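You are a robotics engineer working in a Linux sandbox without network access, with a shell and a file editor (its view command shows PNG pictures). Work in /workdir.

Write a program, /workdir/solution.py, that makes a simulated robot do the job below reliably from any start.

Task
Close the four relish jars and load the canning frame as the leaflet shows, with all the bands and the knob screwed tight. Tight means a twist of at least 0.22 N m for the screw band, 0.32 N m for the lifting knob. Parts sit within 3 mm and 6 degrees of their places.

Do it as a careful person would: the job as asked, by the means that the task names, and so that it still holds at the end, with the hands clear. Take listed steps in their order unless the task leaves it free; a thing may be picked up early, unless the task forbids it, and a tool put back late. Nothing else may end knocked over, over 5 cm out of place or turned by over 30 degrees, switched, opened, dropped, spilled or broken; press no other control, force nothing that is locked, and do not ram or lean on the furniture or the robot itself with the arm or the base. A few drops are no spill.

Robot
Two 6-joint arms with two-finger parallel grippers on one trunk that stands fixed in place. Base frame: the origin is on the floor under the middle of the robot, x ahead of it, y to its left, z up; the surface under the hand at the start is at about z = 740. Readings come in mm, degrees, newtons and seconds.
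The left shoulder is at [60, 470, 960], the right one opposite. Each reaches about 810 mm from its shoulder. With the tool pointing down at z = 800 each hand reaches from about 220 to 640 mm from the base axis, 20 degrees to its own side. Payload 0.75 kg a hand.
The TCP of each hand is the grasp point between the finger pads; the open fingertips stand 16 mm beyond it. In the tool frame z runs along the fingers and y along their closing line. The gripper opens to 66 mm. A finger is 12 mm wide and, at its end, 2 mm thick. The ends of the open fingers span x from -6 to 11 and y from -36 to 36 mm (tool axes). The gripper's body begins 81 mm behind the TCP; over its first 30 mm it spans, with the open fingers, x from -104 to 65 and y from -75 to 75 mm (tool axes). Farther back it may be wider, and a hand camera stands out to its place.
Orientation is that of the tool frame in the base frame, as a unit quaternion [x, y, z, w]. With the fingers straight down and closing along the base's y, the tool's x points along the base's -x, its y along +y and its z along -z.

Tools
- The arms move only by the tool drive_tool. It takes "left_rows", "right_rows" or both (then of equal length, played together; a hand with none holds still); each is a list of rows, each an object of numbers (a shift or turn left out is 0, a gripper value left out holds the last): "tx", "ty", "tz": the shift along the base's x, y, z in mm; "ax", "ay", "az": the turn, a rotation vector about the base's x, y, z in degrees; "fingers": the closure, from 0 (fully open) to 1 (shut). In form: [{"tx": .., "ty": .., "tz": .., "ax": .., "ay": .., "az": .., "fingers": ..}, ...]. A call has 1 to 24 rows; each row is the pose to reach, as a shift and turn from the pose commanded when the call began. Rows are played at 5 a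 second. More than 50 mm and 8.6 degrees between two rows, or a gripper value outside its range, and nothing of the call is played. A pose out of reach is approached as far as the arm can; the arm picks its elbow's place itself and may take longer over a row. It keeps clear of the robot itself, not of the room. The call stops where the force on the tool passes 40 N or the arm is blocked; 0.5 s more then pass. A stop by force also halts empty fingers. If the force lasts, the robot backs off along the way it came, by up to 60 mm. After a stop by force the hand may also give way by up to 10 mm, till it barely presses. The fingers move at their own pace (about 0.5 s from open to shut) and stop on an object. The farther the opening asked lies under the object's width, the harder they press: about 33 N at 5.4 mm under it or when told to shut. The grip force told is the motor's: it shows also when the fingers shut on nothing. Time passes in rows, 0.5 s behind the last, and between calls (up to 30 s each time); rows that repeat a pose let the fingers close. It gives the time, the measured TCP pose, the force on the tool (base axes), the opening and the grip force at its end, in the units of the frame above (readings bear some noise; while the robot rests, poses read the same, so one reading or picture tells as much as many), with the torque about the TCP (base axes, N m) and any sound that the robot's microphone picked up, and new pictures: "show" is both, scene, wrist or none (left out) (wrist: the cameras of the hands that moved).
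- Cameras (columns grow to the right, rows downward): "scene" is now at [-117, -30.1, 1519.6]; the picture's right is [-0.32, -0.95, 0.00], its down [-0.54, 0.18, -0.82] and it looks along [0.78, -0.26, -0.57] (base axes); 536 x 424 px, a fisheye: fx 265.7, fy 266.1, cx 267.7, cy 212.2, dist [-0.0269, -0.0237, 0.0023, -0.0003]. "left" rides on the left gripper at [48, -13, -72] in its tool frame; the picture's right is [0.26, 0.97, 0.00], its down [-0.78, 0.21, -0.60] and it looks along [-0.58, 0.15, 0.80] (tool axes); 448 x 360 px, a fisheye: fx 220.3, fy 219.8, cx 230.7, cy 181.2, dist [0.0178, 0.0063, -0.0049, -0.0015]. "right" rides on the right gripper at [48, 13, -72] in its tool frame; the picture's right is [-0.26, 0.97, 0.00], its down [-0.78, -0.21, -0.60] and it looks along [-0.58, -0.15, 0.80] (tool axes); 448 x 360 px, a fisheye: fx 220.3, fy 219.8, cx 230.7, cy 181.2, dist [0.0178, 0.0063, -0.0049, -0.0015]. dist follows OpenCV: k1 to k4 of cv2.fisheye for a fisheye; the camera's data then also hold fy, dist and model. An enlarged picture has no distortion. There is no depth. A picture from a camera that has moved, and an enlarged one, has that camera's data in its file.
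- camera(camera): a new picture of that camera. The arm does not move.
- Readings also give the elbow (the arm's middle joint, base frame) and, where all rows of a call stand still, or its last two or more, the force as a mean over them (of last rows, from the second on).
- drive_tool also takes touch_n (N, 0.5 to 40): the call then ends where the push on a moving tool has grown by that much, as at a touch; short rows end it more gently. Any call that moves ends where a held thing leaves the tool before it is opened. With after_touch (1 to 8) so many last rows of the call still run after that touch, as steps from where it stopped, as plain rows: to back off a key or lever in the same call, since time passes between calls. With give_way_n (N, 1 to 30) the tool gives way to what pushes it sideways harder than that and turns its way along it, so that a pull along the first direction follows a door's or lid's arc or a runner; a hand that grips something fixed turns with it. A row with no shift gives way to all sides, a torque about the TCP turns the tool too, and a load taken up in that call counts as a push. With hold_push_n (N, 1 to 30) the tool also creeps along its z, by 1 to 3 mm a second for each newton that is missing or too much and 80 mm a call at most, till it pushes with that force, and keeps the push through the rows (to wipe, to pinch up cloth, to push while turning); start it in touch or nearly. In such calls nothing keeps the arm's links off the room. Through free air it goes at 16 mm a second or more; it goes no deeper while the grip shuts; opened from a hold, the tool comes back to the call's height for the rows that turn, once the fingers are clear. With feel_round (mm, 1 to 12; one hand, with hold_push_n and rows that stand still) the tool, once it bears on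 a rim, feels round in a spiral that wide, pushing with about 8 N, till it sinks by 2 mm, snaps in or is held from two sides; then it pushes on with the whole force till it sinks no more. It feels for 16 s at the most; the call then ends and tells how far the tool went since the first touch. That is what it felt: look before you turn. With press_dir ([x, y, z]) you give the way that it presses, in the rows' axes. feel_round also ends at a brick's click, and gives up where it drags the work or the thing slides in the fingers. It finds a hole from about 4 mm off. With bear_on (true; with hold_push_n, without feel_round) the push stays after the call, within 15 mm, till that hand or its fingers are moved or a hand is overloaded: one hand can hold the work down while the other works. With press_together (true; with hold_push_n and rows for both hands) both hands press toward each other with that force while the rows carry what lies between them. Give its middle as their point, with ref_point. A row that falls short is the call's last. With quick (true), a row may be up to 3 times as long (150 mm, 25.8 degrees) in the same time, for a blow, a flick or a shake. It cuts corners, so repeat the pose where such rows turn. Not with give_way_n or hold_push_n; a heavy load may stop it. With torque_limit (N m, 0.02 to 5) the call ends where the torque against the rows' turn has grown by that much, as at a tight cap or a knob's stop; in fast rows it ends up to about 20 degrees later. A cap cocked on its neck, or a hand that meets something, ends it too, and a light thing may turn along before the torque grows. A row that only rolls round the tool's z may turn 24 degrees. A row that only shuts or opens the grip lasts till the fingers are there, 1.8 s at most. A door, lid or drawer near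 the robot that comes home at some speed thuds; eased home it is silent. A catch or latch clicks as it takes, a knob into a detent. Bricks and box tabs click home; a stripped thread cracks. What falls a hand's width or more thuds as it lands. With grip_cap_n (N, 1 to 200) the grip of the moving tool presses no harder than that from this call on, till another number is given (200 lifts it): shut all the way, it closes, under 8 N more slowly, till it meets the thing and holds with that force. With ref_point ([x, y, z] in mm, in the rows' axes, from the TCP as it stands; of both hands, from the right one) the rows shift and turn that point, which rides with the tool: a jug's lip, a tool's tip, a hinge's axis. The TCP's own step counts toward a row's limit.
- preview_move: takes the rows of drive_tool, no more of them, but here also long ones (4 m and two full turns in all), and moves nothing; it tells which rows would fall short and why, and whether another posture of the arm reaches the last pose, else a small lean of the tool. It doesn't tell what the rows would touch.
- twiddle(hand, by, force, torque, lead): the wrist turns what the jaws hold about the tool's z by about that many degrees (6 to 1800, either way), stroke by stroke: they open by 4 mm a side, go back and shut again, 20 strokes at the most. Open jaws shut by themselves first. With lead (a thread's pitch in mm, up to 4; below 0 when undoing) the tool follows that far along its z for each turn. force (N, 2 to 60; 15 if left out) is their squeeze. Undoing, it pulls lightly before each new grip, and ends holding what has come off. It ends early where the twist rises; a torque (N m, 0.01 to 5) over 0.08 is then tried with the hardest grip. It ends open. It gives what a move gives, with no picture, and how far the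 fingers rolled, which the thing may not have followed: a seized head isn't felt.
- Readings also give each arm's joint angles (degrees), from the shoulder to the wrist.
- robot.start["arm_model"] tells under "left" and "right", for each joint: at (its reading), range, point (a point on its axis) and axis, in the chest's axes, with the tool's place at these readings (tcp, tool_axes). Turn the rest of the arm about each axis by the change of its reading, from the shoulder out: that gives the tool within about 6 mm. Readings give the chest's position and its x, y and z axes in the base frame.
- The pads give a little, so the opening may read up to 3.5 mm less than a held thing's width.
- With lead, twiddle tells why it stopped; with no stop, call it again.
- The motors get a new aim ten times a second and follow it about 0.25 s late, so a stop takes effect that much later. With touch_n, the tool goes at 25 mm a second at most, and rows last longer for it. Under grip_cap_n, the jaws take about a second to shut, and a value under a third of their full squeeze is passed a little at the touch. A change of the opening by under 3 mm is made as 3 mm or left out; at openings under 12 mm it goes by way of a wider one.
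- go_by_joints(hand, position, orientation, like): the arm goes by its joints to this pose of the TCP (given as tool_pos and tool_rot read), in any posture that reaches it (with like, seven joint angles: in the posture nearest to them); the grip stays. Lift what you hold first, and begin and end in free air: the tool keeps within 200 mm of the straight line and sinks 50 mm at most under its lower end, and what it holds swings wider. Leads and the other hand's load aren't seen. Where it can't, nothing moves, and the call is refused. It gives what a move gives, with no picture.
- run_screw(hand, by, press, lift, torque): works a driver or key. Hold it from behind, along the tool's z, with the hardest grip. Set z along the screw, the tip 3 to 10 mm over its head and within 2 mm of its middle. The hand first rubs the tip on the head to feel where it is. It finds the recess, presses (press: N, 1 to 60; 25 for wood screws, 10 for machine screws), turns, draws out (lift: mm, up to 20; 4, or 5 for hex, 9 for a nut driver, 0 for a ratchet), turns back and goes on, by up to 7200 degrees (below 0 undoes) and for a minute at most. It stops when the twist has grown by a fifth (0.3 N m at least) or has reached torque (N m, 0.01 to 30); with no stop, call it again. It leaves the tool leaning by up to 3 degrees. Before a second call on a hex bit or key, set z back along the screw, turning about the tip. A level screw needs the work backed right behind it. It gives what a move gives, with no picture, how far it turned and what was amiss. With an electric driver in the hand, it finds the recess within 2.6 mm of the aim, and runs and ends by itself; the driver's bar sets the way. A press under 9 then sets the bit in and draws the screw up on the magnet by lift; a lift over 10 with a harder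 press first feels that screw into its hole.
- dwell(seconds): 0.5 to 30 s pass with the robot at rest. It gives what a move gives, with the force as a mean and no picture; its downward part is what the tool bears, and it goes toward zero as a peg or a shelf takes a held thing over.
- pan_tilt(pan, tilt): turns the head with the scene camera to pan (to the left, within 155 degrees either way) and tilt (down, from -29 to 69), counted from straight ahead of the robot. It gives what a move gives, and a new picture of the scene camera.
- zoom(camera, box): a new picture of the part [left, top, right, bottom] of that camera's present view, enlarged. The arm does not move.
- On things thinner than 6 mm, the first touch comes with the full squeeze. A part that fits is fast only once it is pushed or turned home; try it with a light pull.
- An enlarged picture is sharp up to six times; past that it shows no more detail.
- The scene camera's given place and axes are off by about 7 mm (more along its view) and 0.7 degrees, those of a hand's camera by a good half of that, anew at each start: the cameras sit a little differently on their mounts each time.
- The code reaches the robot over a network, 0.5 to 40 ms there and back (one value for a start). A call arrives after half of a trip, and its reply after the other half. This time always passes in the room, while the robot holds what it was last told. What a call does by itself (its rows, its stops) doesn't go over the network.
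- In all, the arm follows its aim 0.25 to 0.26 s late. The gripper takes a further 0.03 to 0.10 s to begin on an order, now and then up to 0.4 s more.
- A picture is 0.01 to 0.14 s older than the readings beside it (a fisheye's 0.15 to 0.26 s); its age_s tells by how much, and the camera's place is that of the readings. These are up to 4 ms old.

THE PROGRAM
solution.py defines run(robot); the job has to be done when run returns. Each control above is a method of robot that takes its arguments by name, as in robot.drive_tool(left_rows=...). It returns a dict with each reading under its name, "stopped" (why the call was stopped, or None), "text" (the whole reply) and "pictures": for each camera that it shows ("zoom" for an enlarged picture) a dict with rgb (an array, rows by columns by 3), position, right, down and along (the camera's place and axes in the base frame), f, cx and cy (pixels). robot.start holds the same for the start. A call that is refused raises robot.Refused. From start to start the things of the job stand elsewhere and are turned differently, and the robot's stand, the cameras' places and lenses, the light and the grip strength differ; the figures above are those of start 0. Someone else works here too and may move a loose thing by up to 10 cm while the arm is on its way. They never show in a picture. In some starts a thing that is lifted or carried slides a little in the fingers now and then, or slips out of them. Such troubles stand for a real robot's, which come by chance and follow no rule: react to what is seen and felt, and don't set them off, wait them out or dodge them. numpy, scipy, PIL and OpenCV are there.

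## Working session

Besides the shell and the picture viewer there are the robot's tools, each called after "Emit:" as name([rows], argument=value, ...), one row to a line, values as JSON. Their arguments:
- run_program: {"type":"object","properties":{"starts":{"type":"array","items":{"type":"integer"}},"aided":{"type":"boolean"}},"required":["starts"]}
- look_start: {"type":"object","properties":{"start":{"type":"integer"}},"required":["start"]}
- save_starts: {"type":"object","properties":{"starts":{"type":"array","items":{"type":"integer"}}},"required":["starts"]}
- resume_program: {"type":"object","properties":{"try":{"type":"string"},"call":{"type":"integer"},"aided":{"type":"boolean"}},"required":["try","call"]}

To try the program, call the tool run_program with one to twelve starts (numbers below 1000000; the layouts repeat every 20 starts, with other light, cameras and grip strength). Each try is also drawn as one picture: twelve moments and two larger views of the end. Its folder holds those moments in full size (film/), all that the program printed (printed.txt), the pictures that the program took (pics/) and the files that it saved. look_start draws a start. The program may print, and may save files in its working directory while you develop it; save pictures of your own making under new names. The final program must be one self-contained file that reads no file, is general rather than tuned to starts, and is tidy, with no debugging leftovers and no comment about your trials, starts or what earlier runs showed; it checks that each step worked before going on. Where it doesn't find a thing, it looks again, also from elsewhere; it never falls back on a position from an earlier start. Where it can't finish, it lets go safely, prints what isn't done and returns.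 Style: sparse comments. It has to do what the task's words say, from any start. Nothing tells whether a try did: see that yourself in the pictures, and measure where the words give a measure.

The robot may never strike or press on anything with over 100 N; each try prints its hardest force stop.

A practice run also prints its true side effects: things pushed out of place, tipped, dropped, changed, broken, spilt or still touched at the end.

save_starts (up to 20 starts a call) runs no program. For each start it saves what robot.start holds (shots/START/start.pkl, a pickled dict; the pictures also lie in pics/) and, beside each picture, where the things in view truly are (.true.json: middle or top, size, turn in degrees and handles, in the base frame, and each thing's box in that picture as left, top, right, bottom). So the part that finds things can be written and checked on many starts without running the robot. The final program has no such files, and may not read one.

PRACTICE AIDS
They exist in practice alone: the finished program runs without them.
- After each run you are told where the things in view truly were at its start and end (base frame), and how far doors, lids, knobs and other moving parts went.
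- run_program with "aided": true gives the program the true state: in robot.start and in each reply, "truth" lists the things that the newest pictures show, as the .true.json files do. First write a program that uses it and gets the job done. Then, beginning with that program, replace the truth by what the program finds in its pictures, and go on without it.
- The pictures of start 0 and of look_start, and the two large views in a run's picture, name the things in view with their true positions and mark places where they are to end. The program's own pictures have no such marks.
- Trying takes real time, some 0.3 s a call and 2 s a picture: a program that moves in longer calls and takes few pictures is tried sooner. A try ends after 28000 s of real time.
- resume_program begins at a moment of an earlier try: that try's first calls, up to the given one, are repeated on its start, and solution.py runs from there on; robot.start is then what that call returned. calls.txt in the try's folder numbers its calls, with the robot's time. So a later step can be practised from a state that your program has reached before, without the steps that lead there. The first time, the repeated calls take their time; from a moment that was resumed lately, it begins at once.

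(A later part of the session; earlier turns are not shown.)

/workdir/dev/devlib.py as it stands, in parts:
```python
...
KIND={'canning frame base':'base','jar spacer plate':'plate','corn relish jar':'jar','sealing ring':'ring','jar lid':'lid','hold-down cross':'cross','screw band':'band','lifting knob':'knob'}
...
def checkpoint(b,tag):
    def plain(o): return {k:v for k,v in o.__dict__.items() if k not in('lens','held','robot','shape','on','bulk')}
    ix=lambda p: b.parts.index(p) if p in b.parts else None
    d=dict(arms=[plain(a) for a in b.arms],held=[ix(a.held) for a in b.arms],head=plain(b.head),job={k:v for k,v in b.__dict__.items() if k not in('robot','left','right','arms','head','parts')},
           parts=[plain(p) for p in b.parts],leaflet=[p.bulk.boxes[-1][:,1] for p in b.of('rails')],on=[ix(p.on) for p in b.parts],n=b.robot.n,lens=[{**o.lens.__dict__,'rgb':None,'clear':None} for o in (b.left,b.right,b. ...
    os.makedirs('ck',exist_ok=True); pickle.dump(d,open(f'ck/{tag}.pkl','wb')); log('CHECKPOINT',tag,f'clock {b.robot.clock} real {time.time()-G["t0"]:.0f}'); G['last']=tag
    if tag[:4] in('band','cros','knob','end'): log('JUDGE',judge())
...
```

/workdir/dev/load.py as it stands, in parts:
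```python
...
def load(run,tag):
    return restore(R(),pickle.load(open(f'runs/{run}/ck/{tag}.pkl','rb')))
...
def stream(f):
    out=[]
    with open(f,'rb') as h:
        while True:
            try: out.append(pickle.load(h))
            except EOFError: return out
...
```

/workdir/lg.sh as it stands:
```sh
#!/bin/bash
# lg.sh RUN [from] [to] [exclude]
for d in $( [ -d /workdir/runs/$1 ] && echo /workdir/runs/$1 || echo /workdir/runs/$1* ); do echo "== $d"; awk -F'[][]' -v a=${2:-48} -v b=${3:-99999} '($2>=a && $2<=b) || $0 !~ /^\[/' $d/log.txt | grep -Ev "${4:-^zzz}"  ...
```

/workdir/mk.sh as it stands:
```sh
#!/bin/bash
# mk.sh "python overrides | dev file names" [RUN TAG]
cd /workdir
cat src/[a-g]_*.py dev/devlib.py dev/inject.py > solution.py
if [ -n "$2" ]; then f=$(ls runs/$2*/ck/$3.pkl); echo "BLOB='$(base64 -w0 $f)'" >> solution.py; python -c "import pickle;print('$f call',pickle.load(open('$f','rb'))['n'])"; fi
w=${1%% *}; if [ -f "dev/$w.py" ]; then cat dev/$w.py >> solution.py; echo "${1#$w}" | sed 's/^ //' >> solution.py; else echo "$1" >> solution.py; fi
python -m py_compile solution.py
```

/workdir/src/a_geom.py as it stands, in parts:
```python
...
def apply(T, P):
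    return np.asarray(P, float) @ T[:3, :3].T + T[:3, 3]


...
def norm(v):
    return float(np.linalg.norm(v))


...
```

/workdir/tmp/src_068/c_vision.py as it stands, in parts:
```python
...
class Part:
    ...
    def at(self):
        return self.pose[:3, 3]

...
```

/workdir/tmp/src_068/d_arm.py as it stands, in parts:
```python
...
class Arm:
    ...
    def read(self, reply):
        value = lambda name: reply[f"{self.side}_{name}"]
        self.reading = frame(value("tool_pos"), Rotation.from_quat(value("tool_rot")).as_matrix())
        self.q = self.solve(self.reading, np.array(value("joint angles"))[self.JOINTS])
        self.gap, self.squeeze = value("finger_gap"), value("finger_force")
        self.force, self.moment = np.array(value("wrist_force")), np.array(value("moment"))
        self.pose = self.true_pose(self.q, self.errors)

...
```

```bash
cd /workdir; cat > tmp/t3.py <<'E'
exec(open('dev/load.py').read())
for run in sorted(glob.glob('runs/071_*')):
    H=stream(f'{run}/hunts.pkl'); seen=[]; print(run)
    for h in H:
        P=[Part(k,T) for k,T,l,o in h['parts']]; B=next(p for p in P if p.kind=='base').pose
        c=[t for t in h['truth'] if KIND[t['name']]==h['kind'] and all(norm(t['centre'][:2]-p.at[:2])>18 for p in P if p.kind==h['kind']) and all(norm(np.array(t['centre'])-s)>5 for s in seen)]
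        seen+=[np.array(t['centre']) for t in c]
        print(' ',h['n'],h['kind'],apply(inv(B),h['at']).round().astype(int),'->',[(apply(inv(B),t['centre']).round().astype(int).tolist(),t['tilt']) for t in c])
E
python tmp/t3.py; ./lg.sh 071_start14 245 285 'JUDGE|CHECK|TEXT' | cut -c1-150
```

```text
runs/071_start12
  379 ring [-63  61 106] -> [([-75, 81, 22], 113)]
  401 ring [-28  49 113] -> [([-1, 62, 52], 141)]
  445 ring [ 65 -55 118] -> [([89, -56, 21], 121)]
  494 ring [-21 -70 102] -> [([-22, -66, 58], 77)]
  543 lid [ 60 -90  93] -> [([56, -151, 6], 180)]
  599 lid [ 64  -9 104] -> [([139, 8, 6], 0)]
  654 lid [ 65 -45 132] -> [([195, -31, 6], 0)]
  707 lid [-54  56 102] -> [([-78, 609, -734], 180)]
  765 band [-16 -96  98] -> [([163, -201, 9], 180)]
  817 band [ 66 -52 122] -> []
  872 band [-16 -83 105] -> []
  926 band [ 62 -85  98] -> []
  982 knob [-40  13 126] -> []
  1036 cross [ 50 -61 139] -> [([46, -121, 34], 18)]
runs/071_start14
  370 ring [-12 -48 133] -> [([0, -61, 55], 127)]
  415 ring [-52  35 105] -> [([-95, 12, 22], 108)]
  464 ring [-57  25 100] -> [([-128, 14, 2], 0)]
  520 ring [-35  25 117] -> [([-16, 13, 57], 117)]
  570 lid [-43  25 102] -> [([-22, 20, 67], 78)]
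  621 lid [ 40 -44 105] -> [([35, -41, 81], 0)]
  674 lid [ 43 -32 106] -> [([40, -31, 93], 0)]
  728 lid [ 59  12 114] -> [([39, -37, 93], 0), ([135, -61, 6], 0)]
  779 band [ 27 -74 105] -> [([-64, -168, 26], 90)]
  833 band [ -24 -113   81] -> [([-58, -152, 26], 90)]
  885 band [ 51  -4 104] -> [([15, -195, 9], 180)]
  940 band [ 66 -70 114] -> []
  990 knob [-23  17 145] -> []
  1044 cross [  -6 -160   72] -> [([-22, -163, 27], 13)]
runs/071_start19
  349 ring [ 71  63 114] -> [([69, 53, 58], 70)]
  372 ring [ 80 101  73] -> [([76, 78, 21], 63)]
  422 ring [-17  55 123] -> [([3, 53, 54], 132)]
  450 ring [-23  48 112] -> [([-6, 113, 2], 0)]
  472 lid [-14 -97  87] -> [([-17, -109, 11], 21)]
  535 lid [ 69 -88  91] -> [([67, -93, 94], 2)]
  584 lid [-24  91 100] -> [([-45, -552, 6], 0)]
  656 lid [-19 -58 132] -> [([-21, -758, 6], 0)]
  709 band [ 81 -72 104] -> [([14, -458, 9], 0)]
  761 band [-15 -89 106] -> []
  814 band [-16 -86 105] -> []
  867 band [  -4 -108   67] -> []
  939 knob [-91   3  73] -> []
  987 cross [  70 -161   64] -> [([84, -176, 20], 8)]
runs/071_start6
  421 ring [ 45 -70 105] -> [([33, -90, 26], 133)]
  445 ring [ 89  48 107] -> [([84, 62, 21], 65)]
  473 ring [105 101  48] -> [([100, 105, 2], 0)]
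  523 ring [ 82  50 113] -> [([106, 3, 2], 180)]
  580 lid [-19  46 114] -> [([-6, 148, 6], 180)]
  633 lid [ 44 -16 105] -> [([45, -8, 56], 62)]
  681 lid [ 31 -49 105] -> [([25, -52, 87], 0)]
  738 lid [-18  46 114] -> [([-22, 105, 6], 0)]
  789 band [  -5 -109   79] -> [([-14, -121, 9], 0)]
  840 band [ 21 -64 100] -> []
  893 band [-15  82 106] -> []
  946 band [ 52  -5 104] -> [([-14, -102, 36], 149)]
  1001 knob [-72  16  98] -> []
  1058 cross [ 71 -84 108] -> [([66, -540, 9], 0)]
== /workdir/runs/071_start14
[249] m jar 0.80 [1. 0.4 0.6 -1.6] err [6. 0.2 0.1]
[249] m jar 0.79 [0.7 0.2 0.6 -2.7] err [6. 0.1 0.1]
[249] sits jar [1. -0.1 -0.6] [-0.4 -0.2]
[249] fetch jar [593.1 395.5 740. ] left True G(-60,0,0,0)
[251] m jar 0.83 [0.1 0.4 -0.2 2.1] err [7.1 0.7 -0.7]
[253] m jar 0.81 [-0.5 0. -0.9 -0.9] err [6.8 0.7 -1.4]
[258] at grasp jar G(-60,0,0,0) [-0.2 -0.3 0.2] [0.1 -0.1 1.2]
[261] grip jar 0.72 [0.5 0. 0.4 0.2] err [6.3 -0. 0.5] tilt 1/0 [2.9 0.6 59.9]
[261] grip jar 0.72 [0.5 0. 0.4 0.2] err [6.3 -0. 0.5] tilt 1/0 [2.9 0.6 59.9]
[262] STOP stopped in row 10 (left hand): the held thing left the tool; the commanded pose is now the md one None
[262] TROUBLE stopped in row 10 (left hand): the held thing left the tool; the commanded pose is now the md one ['place_jar', 'bring', 'draw_near', 'f
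[270] stock [1, 4, 4, 1, 4, 1, 4, 1]
[270] fetch jar [530.7 350.2 740. ] left True G(-15,0,0,0)
[273] m jar 0.85 [0.4 0.8 -0.6 4.2] err [7.1 0.7 -1.1]
[275] m jar 0.83 [-0.1 -0.5 0.5 -2.7] err [7. 0.2 0. ]
[281] at grasp jar G(-15,0,0,0) [0.1 -0.2 -0.8] [-0.1 0.3 1.9]
[284] grip jar 0.18 [-3. -1.1 1.5 -0. ] err [6.6 1.7 28.2] tilt 3/3 [5.7 -1.8 57.7]
[284] grip jar 0.84 [-2.7 -2.3 -26.6 0.6] err [6. 0.6 0.2] tilt 3/3 [5.2 -2.9 85.7]
```

```bash
cd /workdir && sed -i "s/if k not in('robot','left','right','arms','head','parts')}/if k not in('robot','left','right','arms','head','parts') and not callable(v)}/" dev/devlib.py && ./mk.sh "d1 G['plan']=['plate']"
```

```text
(no output)
```

Emit:
run_program(starts=[3,4,5,9,11,18], aided=true)

```text
start 3: the program ran to its end; ended at 190 s after 115 calls; force stops 0; side effects: none; picture: runs/072_start3/film.png
truly, at the start (base frame, mm): canning frame base middle [614.0, 28.0, 799.0], turned -91.0 degrees; jar spacer plate middle [606.0, 242.0, 765.0], turned -96.0 degrees; corn relish jar middle [742.0, 272.0, 778.0], turned 84.0 degrees; sealing ring middle [422.0, 270.0, 742.0], turned -91.0 degrees; jar lid middle [412.0, -107.0, 746.0], turned -50.0 degrees; corn relish jar middle [523.0, 503.0, 778.0], turned 55.0 degrees; sealing ring middle [430.0, 163.0, 750.0], turned -91.0 degrees; jar lid middle [410.0, -211.0, 746.0], turned -44.0 degrees; corn relish jar middle [631.0, 430.0, 778.0], turned 70.0 degrees; sealing ring middle [463.0, 65.0, 742.0], turned -94.0 degrees; jar lid middle [425.0, -310.0, 746.0], turned 160.0 degrees; corn relish jar middle [428.0, 436.0, 778.0], turned -165.0 degrees; sealing ring middle [425.0, -22.0, 750.0], turned -86.0 degrees; jar lid middle [629.0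, -325.0, 746.0], turned 93.0 degrees; hold-down cross middle [621.0, -144.0, 749.0], turned -89.0 degrees; screw band middle [497.0, -114.0, 749.0], turned 76.0 degrees
truly, at the end (base frame, mm): canning frame base middle [586.0, 53.0, 799.0], turned -90.0 degrees; jar spacer plate middle [606.0, 241.0, 765.0], turned -97.0 degrees; corn relish jar middle [742.0, 272.0, 778.0], turned 84.0 degrees; sealing ring middle [422.0, 270.0, 742.0], turned -91.0 degrees; jar lid middle [412.0, -107.0, 746.0], turned -50.0 degrees; corn relish jar middle [523.0, 503.0, 778.0], turned 55.0 degrees; sealing ring middle [430.0, 163.0, 750.0], turned -91.0 degrees; jar lid middle [410.0, -211.0, 746.0], turned -44.0 degrees; corn relish jar middle [631.0, 430.0, 778.0], turned 70.0 degrees; sealing ring middle [463.0, 65.0, 742.0], turned -94.0 degrees; jar lid middle [425.0, -310.0, 746.0], turned 160.0 degrees; corn relish jar middle [569.0, 286.0, 778.0], turned -166.0 degrees; sealing ring middle [425.0, -22.0, 750.0], turned -86.0 degrees; jar lid middle [629.0, -325.0, 746.0], turned 93.0 degrees; hold-down cross middle [621.0, -144.0, 749.0], turned -89.0 degrees; screw band middle [497.0, -114.0, 749.0], turned 76.0 degrees
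ES), key=lambda p: norm(p - part.at))
                              ~~~~~~~~~^^^^^^^^^^^^^^^^^
  File "solution.py", line 1639, in seat
    return apply(on.pose, (*aside, 0)) * (1, 1, 0) + (TABLE + LEVELS[kind]) * UP
                 ^^^^^^^
AttributeError: 'NoneType' object has no attribute 'pose'

last begun real 296

start 4: the program ran to its end; ended at 170 s after 98 calls; force stops 0; side effects: none; picture: runs/072_start4/film.png
truly, at the start (base frame, mm): canning frame base middle [605.0, 70.0, 799.0], turned -90.0 degrees; jar spacer plate middle [577.0, 262.0, 765.0], turned -95.0 degrees; corn relish jar middle [752.0, 354.0, 778.0], turned 116.0 degrees; sealing ring middle [426.0, 260.0, 750.0], turned -101.0 degrees; jar lid middle [705.0, -297.0, 746.0], turned 180.0 degrees; corn relish jar middle [673.0, 524.0, 778.0], turned -173.0 degrees; sealing ring middle [404.0, 183.0, 748.0], turned -87.0 degrees; jar lid middle [497.0, -140.0, 746.0], turned 95.0 degrees; corn relish jar middle [439.0, 446.0, 778.0], turned 119.0 degrees; sealing ring middle [422.0, 94.0, 750.0], turned -88.0 degrees; jar lid middle [418.0, -388.0, 746.0], turned 93.0 degrees; corn relish jar middle [554.0, 450.0, 778.0], turned -135.0 degrees; sealing ring middle [425.0, 31.0, 750.0], turned -90.0 degrees; jar lid middle [415.0, -217.0, 746.0], turned -95.0 degrees; hold-down cross middle [620.0, -116.0, 749.0], turned -89.0 degrees; screw band middle [616.0, -323.0, 749.0], turned -36.0 degrees
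truly, at the end (base frame, mm): canning frame base middle [605.0, 70.0, 799.0], turned -90.0 degrees; jar spacer plate middle [577.0, 262.0, 765.0], turned -95.0 degrees; sealing ring middle [426.0, 260.0, 750.0], turned -101.0 degrees; jar lid middle [705.0, -297.0, 746.0], turned 180.0 degrees; corn relish jar middle [673.0, 524.0, 778.0], turned -173.0 degrees; sealing ring middle [404.0, 183.0, 748.0], turned -87.0 degrees; jar lid middle [497.0, -140.0, 746.0], turned 95.0 degrees; corn relish jar middle [538.0, 306.0, 778.0], turned 108.0 degrees; sealing ring middle [422.0, 94.0, 750.0], turned -88.0 degrees; jar lid middle [418.0, -388.0, 746.0], turned 93.0 degrees; corn relish jar middle [554.0, 450.0, 778.0], turned -135.0 degrees; sealing ring middle [425.0, 31.0, 750.0], turned -90.0 degrees; jar lid middle [415.0, -217.0, 746.0], turned -95.0 degrees; hold-down cross middle [620.0, -116.0, 749.0], turned -89.0 degrees; screw band middle [616.0, -323.0, 749.0], turned -36.0 degrees; screw band middle [470.0, -50.0, 749.0], turned -112.0 degrees
ES), key=lambda p: norm(p - part.at))
                              ~~~~~~~~~^^^^^^^^^^^^^^^^^
  File "solution.py", line 1639, in seat
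    return apply(on.pose, (*aside, 0)) * (1, 1, 0) + (TABLE + LEVELS[kind]) * UP
                 ^^^^^^^
AttributeError: 'NoneType' object has no attribute 'pose'

last begun real 282

start 5: the program ran to its end; ended at 194 s after 121 calls; force stops 0; side effects: none; picture: runs/072_start5/film.png
truly, at the start (base frame, mm): canning frame base middle [577.0, 134.0, 799.0], turned -98.0 degrees; jar spacer plate middle [595.0, 333.0, 765.0], turned -93.0 degrees; corn relish jar middle [641.0, 476.0, 778.0], turned 145.0 degrees; sealing ring middle [426.0, 301.0, 750.0], turned -91.0 degrees; jar lid middle [595.0, -231.0, 746.0], turned -33.0 degrees; corn relish jar middle [609.0, 600.0, 778.0], turned 152.0 degrees; sealing ring middle [427.0, 223.0, 750.0], turned -89.0 degrees; jar lid middle [411.0, -31.0, 746.0], turned -126.0 degrees; corn relish jar middle [429.0, 390.0, 778.0], turned -114.0 degrees; sealing ring middle [423.0, 158.0, 750.0], turned -93.0 degrees; jar lid middle [597.0, -331.0, 746.0], turned 40.0 degrees; corn relish jar middle [542.0, 483.0, 778.0], turned -174.0 degrees; sealing ring middle [404.0, 77.0, 748.0], turned -93.0 degrees; jar lid middle [412.0, -176.0, 746.0], turned 177.0 degrees; hold-down cross middle [626.0, -102.0, 749.0], turned -93.0 degrees; screw band middle [498.0, -18.0, 749.0], turned 79.0 degrees
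truly, at the end (base frame, mm): canning frame base middle [550.0, 147.0, 799.0], turned -98.0 degrees; jar spacer plate middle [594.0, 333.0, 765.0], turned -93.0 degrees; corn relish jar middle [641.0, 476.0, 778.0], turned 145.0 degrees; sealing ring middle [426.0, 301.0, 750.0], turned -91.0 degrees; jar lid middle [595.0, -231.0, 746.0], turned -33.0 degrees; corn relish jar middle [609.0, 600.0, 778.0], turned 152.0 degrees; sealing ring middle [427.0, 223.0, 750.0], turned -89.0 degrees; jar lid middle [411.0, -31.0, 746.0], turned -126.0 degrees; corn relish jar middle [429.0, 390.0, 778.0], turned -114.0 degrees; sealing ring middle [423.0, 158.0, 750.0], turned -93.0 degrees; jar lid middle [597.0, -331.0, 746.0], turned 40.0 degrees; corn relish jar middle [554.0, 377.0, 778.0], turned -175.0 degrees; sealing ring middle [404.0, 77.0, 748.0], turned -93.0 degrees; jar lid middle [412.0, -176.0, 746.0], turned 177.0 degrees; hold-down cross middle [626.0, -102.0, 749.0], turned -93.0 degrees; screw band middle [498.0, -18.0, 749.0], turned 79.0 degrees
ES), key=lambda p: norm(p - part.at))
                              ~~~~~~~~~^^^^^^^^^^^^^^^^^
  File "solution.py", line 1639, in seat
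    return apply(on.pose, (*aside, 0)) * (1, 1, 0) + (TABLE + LEVELS[kind]) * UP
                 ^^^^^^^
AttributeError: 'NoneType' object has no attribute 'pose'

last begun real 318

start 9: the program ran to its end; ended at 174 s after 99 calls; force stops 0; side effects: none; picture: runs/072_start9/film.png
truly, at the start (base frame, mm): canning frame base middle [584.0, -16.0, 799.0], turned -95.0 degrees; jar spacer plate middle [607.0, 175.0, 765.0], turned -89.0 degrees; corn relish jar middle [701.0, 411.0, 778.0], turned -49.0 degrees; sealing ring middle [442.0, 209.0, 746.0], turned -91.0 degrees; jar lid middle [430.0, -381.0, 746.0], turned -112.0 degrees; corn relish jar middle [460.0, 327.0, 778.0], turned -12.0 degrees; sealing ring middle [447.0, 82.0, 748.0], turned -92.0 degrees; jar lid middle [413.0, -300.0, 746.0], turned 52.0 degrees; corn relish jar middle [471.0, 440.0, 778.0], turned -162.0 degrees; sealing ring middle [424.0, 15.0, 750.0], turned -85.0 degrees; jar lid middle [718.0, -506.0, 746.0], turned 117.0 degrees; corn relish jar middle [585.0, 425.0, 778.0], turned -91.0 degrees; sealing ring middle [425.0, -52.0, 750.0], turned -93.0 degrees; jar lid middle [598.0, -494.0, 746.0], turned 34.0 degrees; hold-down cross middle [631.0, -220.0, 749.0], turned -91.0 degrees; screw band middle [414.0, -168.0, 749.0], turned 52.0 degrees
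truly, at the end (base frame, mm): canning frame base middle [584.0, -16.0, 799.0], turned -95.0 degrees; jar spacer plate middle [606.0, 175.0, 765.0], turned -89.0 degrees; corn relish jar middle [701.0, 411.0, 778.0], turned -49.0 degrees; sealing ring middle [442.0, 209.0, 746.0], turned -91.0 degrees; jar lid middle [430.0, -381.0, 746.0], turned -112.0 degrees; corn relish jar middle [563.0, 217.0, 778.0], turned -12.0 degrees; sealing ring middle [447.0, 82.0, 748.0], turned -92.0 degrees; jar lid middle [413.0, -300.0, 746.0], turned 52.0 degrees; corn relish jar middle [471.0, 440.0, 778.0], turned -162.0 degrees; sealing ring middle [424.0, 15.0, 750.0], turned -85.0 degrees; jar lid middle [718.0, -506.0, 746.0], turned 117.0 degrees; corn relish jar middle [585.0, 425.0, 778.0], turned -91.0 degrees; sealing ring middle [425.0, -52.0, 750.0], turned -93.0 degrees; jar lid middle [598.0, -494.0, 746.0], turned 34.0 degrees; hold-down cross middle [631.0, -220.0, 749.0], turned -91.0 degrees; screw band middle [414.0, -168.0, 749.0], turned 52.0 degrees
ES), key=lambda p: norm(p - part.at))
                              ~~~~~~~~~^^^^^^^^^^^^^^^^^
  File "solution.py", line 1639, in seat
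    return apply(on.pose, (*aside, 0)) * (1, 1, 0) + (TABLE + LEVELS[kind]) * UP
                 ^^^^^^^
AttributeError: 'NoneType' object has no attribute 'pose'

last begun real 300

start 11: the program ran to its end; ended at 187 s after 114 calls; force stops 0; side effects: none; picture: runs/072_start11/film.png
truly, at the start (base frame, mm): canning frame base middle [497.0, -33.0, 799.0], turned -91.0 degrees; jar spacer plate middle [494.0, 204.0, 765.0], turned -98.0 degrees; corn relish jar middle [599.0, 361.0, 778.0], turned 7.0 degrees; sealing ring middle [346.0, 191.0, 746.0], turned -85.0 degrees; jar lid middle [351.0, -257.0, 746.0], turned 1.0 degrees; corn relish jar middle [512.0, 387.0, 778.0], turned 40.0 degrees; sealing ring middle [305.0, 79.0, 748.0], turned -85.0 degrees; jar lid middle [308.0, -166.0, 746.0], turned 59.0 degrees; corn relish jar middle [349.0, 320.0, 778.0], turned 98.0 degrees; sealing ring middle [325.0, 2.0, 750.0], turned -92.0 degrees; jar lid middle [326.0, -511.0, 746.0], turned -37.0 degrees; corn relish jar middle [372.0, 407.0, 778.0], turned -90.0 degrees; sealing ring middle [302.0, -81.0, 747.0], turned -92.0 degrees; jar lid middle [540.0, -452.0, 746.0], turned -59.0 degrees; hold-down cross middle [530.0, -230.0, 749.0], turned -90.0 degrees; screw band middle [309.0, -384.0, 749.0], turned 157.0 degrees
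truly, at the end (base frame, mm): canning frame base middle [449.0, 19.0, 799.0], turned -92.0 degrees; jar spacer plate middle [494.0, 204.0, 765.0], turned -98.0 degrees; corn relish jar middle [599.0, 361.0, 778.0], turned 7.0 degrees; sealing ring middle [346.0, 191.0, 746.0], turned -85.0 degrees; jar lid middle [351.0, -257.0, 746.0], turned 1.0 degrees; corn relish jar middle [512.0, 387.0, 778.0], turned 40.0 degrees; sealing ring middle [305.0, 79.0, 748.0], turned -85.0 degrees; jar lid middle [308.0, -166.0, 746.0], turned 59.0 degrees; corn relish jar middle [458.0, 249.0, 778.0], turned 102.0 degrees; jar lid middle [326.0, -511.0, 746.0], turned -37.0 degrees; corn relish jar middle [372.0, 407.0, 778.0], turned -90.0 degrees; sealing ring middle [302.0, -81.0, 747.0], turned -92.0 degrees; jar lid middle [540.0, -452.0, 746.0], turned -59.0 degrees; hold-down cross middle [530.0, -230.0, 749.0], turned -90.0 degrees; screw band middle [309.0, -384.0, 749.0], turned 157.0 degrees; screw band middle [501.0, -360.0, 749.0], turned 159.0 degrees
ES), key=lambda p: norm(p - part.at))
                              ~~~~~~~~~^^^^^^^^^^^^^^^^^
  File "solution.py", line 1639, in seat
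    return apply(on.pose, (*aside, 0)) * (1, 1, 0) + (TABLE + LEVELS[kind]) * UP
                 ^^^^^^^
AttributeError: 'NoneType' object has no attribute 'pose'

last begun real 311

start 18: the program ran to its end; ended at 168 s after 98 calls; force stops 0; side effects: none; picture: runs/072_start18/film.png
truly, at the start (base frame, mm): canning frame base middle [567.0, -32.0, 799.0], turned -87.0 degrees; jar spacer plate middle [580.0, 192.0, 765.0], turned 115.0 degrees; corn relish jar middle [743.0, 244.0, 778.0], turned -1.0 degrees; sealing ring middle [425.0, 165.0, 750.0], turned -90.0 degrees; jar lid middle [406.0, -282.0, 746.0], turned -119.0 degrees; corn relish jar middle [559.0, 394.0, 778.0], turned -73.0 degrees; sealing ring middle [404.0, 92.0, 748.0], turned -95.0 degrees; jar lid middle [400.0, -189.0, 746.0], turned -60.0 degrees; corn relish jar middle [703.0, 435.0, 778.0], turned -170.0 degrees; sealing ring middle [425.0, 9.0, 750.0], turned -90.0 degrees; jar lid middle [529.0, -365.0, 746.0], turned -109.0 degrees; corn relish jar middle [452.0, 395.0, 778.0], turned -117.0 degrees; sealing ring middle [409.0, -95.0, 746.0], turned -80.0 degrees; jar lid middle [549.0, -516.0, 746.0], turned 84.0 degrees; hold-down cross middle [629.0, -225.0, 749.0], turned -92.0 degrees; screw band middle [501.0, -165.0, 749.0], turned 87.0 degrees
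truly, at the end (base frame, mm): canning frame base middle [567.0, -32.0, 799.0], turned -87.0 degrees; jar spacer plate middle [579.0, 192.0, 765.0], turned 115.0 degrees; sealing ring middle [425.0, 165.0, 750.0], turned -90.0 degrees; jar lid middle [406.0, -282.0, 746.0], turned -119.0 degrees; corn relish jar middle [559.0, 394.0, 778.0], turned -73.0 degrees; sealing ring middle [404.0, 92.0, 748.0], turned -95.0 degrees; jar lid middle [400.0, -189.0, 746.0], turned -60.0 degrees; corn relish jar middle [703.0, 435.0, 778.0], turned -170.0 degrees; sealing ring middle [425.0, 9.0, 750.0], turned -90.0 degrees; jar lid middle [529.0, -365.0, 746.0], turned -109.0 degrees; corn relish jar middle [524.0, 211.0, 778.0], turned -116.0 degrees; sealing ring middle [409.0, -95.0, 746.0], turned -80.0 degrees; jar lid middle [549.0, -516.0, 746.0], turned 84.0 degrees; hold-down cross middle [629.0, -225.0, 749.0], turned -92.0 degrees; screw band middle [501.0, -165.0, 749.0], turned 87.0 degrees; screw band middle [490.0, -245.0, 749.0], turned 58.0 degrees
ES), key=lambda p: norm(p - part.at))
                              ~~~~~~~~~^^^^^^^^^^^^^^^^^
  File "solution.py", line 1639, in seat
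    return apply(on.pose, (*aside, 0)) * (1, 1, 0) + (TABLE + LEVELS[kind]) * UP
                 ^^^^^^^
AttributeError: 'NoneType' object has no attribute 'pose'

last begun real 298
```

```bash
cd /workdir && ls && cat mk.sh && wc src/*.py dev/*.py
```

```text
__pycache__
allmock.sh
dbg.py
dev
ed.py
last.sh
lg.sh
mk.sh
pic.py
pics
runs
shots
solution.py
src
start0
tmp
tr.py
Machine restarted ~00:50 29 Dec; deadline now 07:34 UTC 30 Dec
Knob: catch at underside z115.4 (118.6 on tip), ~1760deg to seat, grip holds >0.63Nm; eccentric grip drags frame (059 ck s4 1740, end 1744)
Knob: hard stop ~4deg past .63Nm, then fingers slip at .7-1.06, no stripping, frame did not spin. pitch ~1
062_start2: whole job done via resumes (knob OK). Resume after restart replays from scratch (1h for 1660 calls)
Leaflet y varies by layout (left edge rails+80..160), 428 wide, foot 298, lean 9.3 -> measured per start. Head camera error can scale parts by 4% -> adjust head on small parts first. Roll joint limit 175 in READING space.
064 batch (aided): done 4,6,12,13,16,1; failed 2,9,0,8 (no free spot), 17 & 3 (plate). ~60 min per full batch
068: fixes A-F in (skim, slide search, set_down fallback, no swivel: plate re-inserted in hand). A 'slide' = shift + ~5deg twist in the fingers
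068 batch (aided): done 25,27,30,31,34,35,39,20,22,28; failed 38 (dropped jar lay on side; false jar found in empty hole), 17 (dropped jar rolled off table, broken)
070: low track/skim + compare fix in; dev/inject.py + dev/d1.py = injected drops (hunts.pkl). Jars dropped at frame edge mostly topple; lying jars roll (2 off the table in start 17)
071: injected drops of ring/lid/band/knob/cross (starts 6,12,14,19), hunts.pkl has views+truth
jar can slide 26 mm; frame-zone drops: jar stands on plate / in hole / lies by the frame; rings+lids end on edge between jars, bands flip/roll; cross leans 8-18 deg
#!/bin/bash
# mk.sh "python overrides | dev file names" [RUN TAG]
cd /workdir
cat src/[a-g]_*.py dev/devlib.py dev/inject.py > solution.py
if [ -n "$2" ]; then f=$(ls runs/$2*/ck/$3.pkl); echo "BLOB='$(base64 -w0 $f)'" >> solution.py; python -c "import pickle;print('$f call',pickle.load(open('$f','rb'))['n'])"; fi
w=${1%% *}; if [ -f "dev/$w.py" ]; then cat dev/$w.py >> solution.py; echo "${1#$w}" | sed 's/^ //' >> solution.py; else echo "$1" >> solution.py; fi
python -m py_compile solution.py
   119    384   3168 src/a_geom.py
   225   1736  11662 src/b_shapes.py
   255   1671  13039 src/c_vision.py
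   291   1729  14555 src/d_arm.py
   321   1755  15236 src/e_bench.py
   408   2712  21100 src/f_handle.py
   530   2671  23499 src/g_job.py
    16     41   1012 dev/an8.py
    38    118   2128 dev/an8b.py
    31     96   1512 dev/an8c.py
    18     49   1047 dev/an8d.py
    15     51    911 dev/an8e.py
    24    119   1688 dev/d1.py
   120    579   8098 dev/devlib.py
   170    641  10089 dev/devlib_old.py
    32    104   3596 dev/dims.py
    12     36    721 dev/dump.py
    35     43   1573 dev/e1.py
    23     78   1709 dev/e10.py
    11     35    702 dev/e11.py
    22     65   1728 dev/e12.py
    12     38    754 dev/e13.py
     6     23    531 dev/e14.py
    28     84   2304 dev/e15.py
    23     79   1852 dev/e16.py
    19     60   1320 dev/e17.py
    19     61   1217 dev/e18.py
    17     69   1133 dev/e19.py
    36     63   2135 dev/e2.py
    17     59   1124 dev/e20.py
    17     65   1175 dev/e21.py
    19     79   1527 dev/e22.py
    33     81   2081 dev/e3.py
    34    102   1939 dev/e4.py
    39     84   1940 dev/e5.py
     3      5     90 dev/e6.py
    14     34    734 dev/e7.py
    15     33   1000 dev/e8.py
    18     54    972 dev/e9.py
    21     78   1292 dev/inject.py
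    22     56   1052 dev/kin0.py
    13     47    960 dev/leafs.py
    64    184   3257 dev/lib0.py
    35    121   1559 dev/load.py
   109    435   6691 dev/mock.py
    10     37    427 dev/mont.py
    13     46    871 dev/plot.py
    22     87   1107 dev/stats.py
    16     91   1175 dev/t_find.py
    29     94   1598 dev/t_leaf.py
    10     27    613 dev/t_one.py
    26    139   1690 dev/t_stock.py
    25    104   1205 dev/tiles.py
    43    132   2554 dev/util.py
    21     91   1326 dev/vw.py
     3      8    106 dev/x1.py
  3567  17563 190084 total
```

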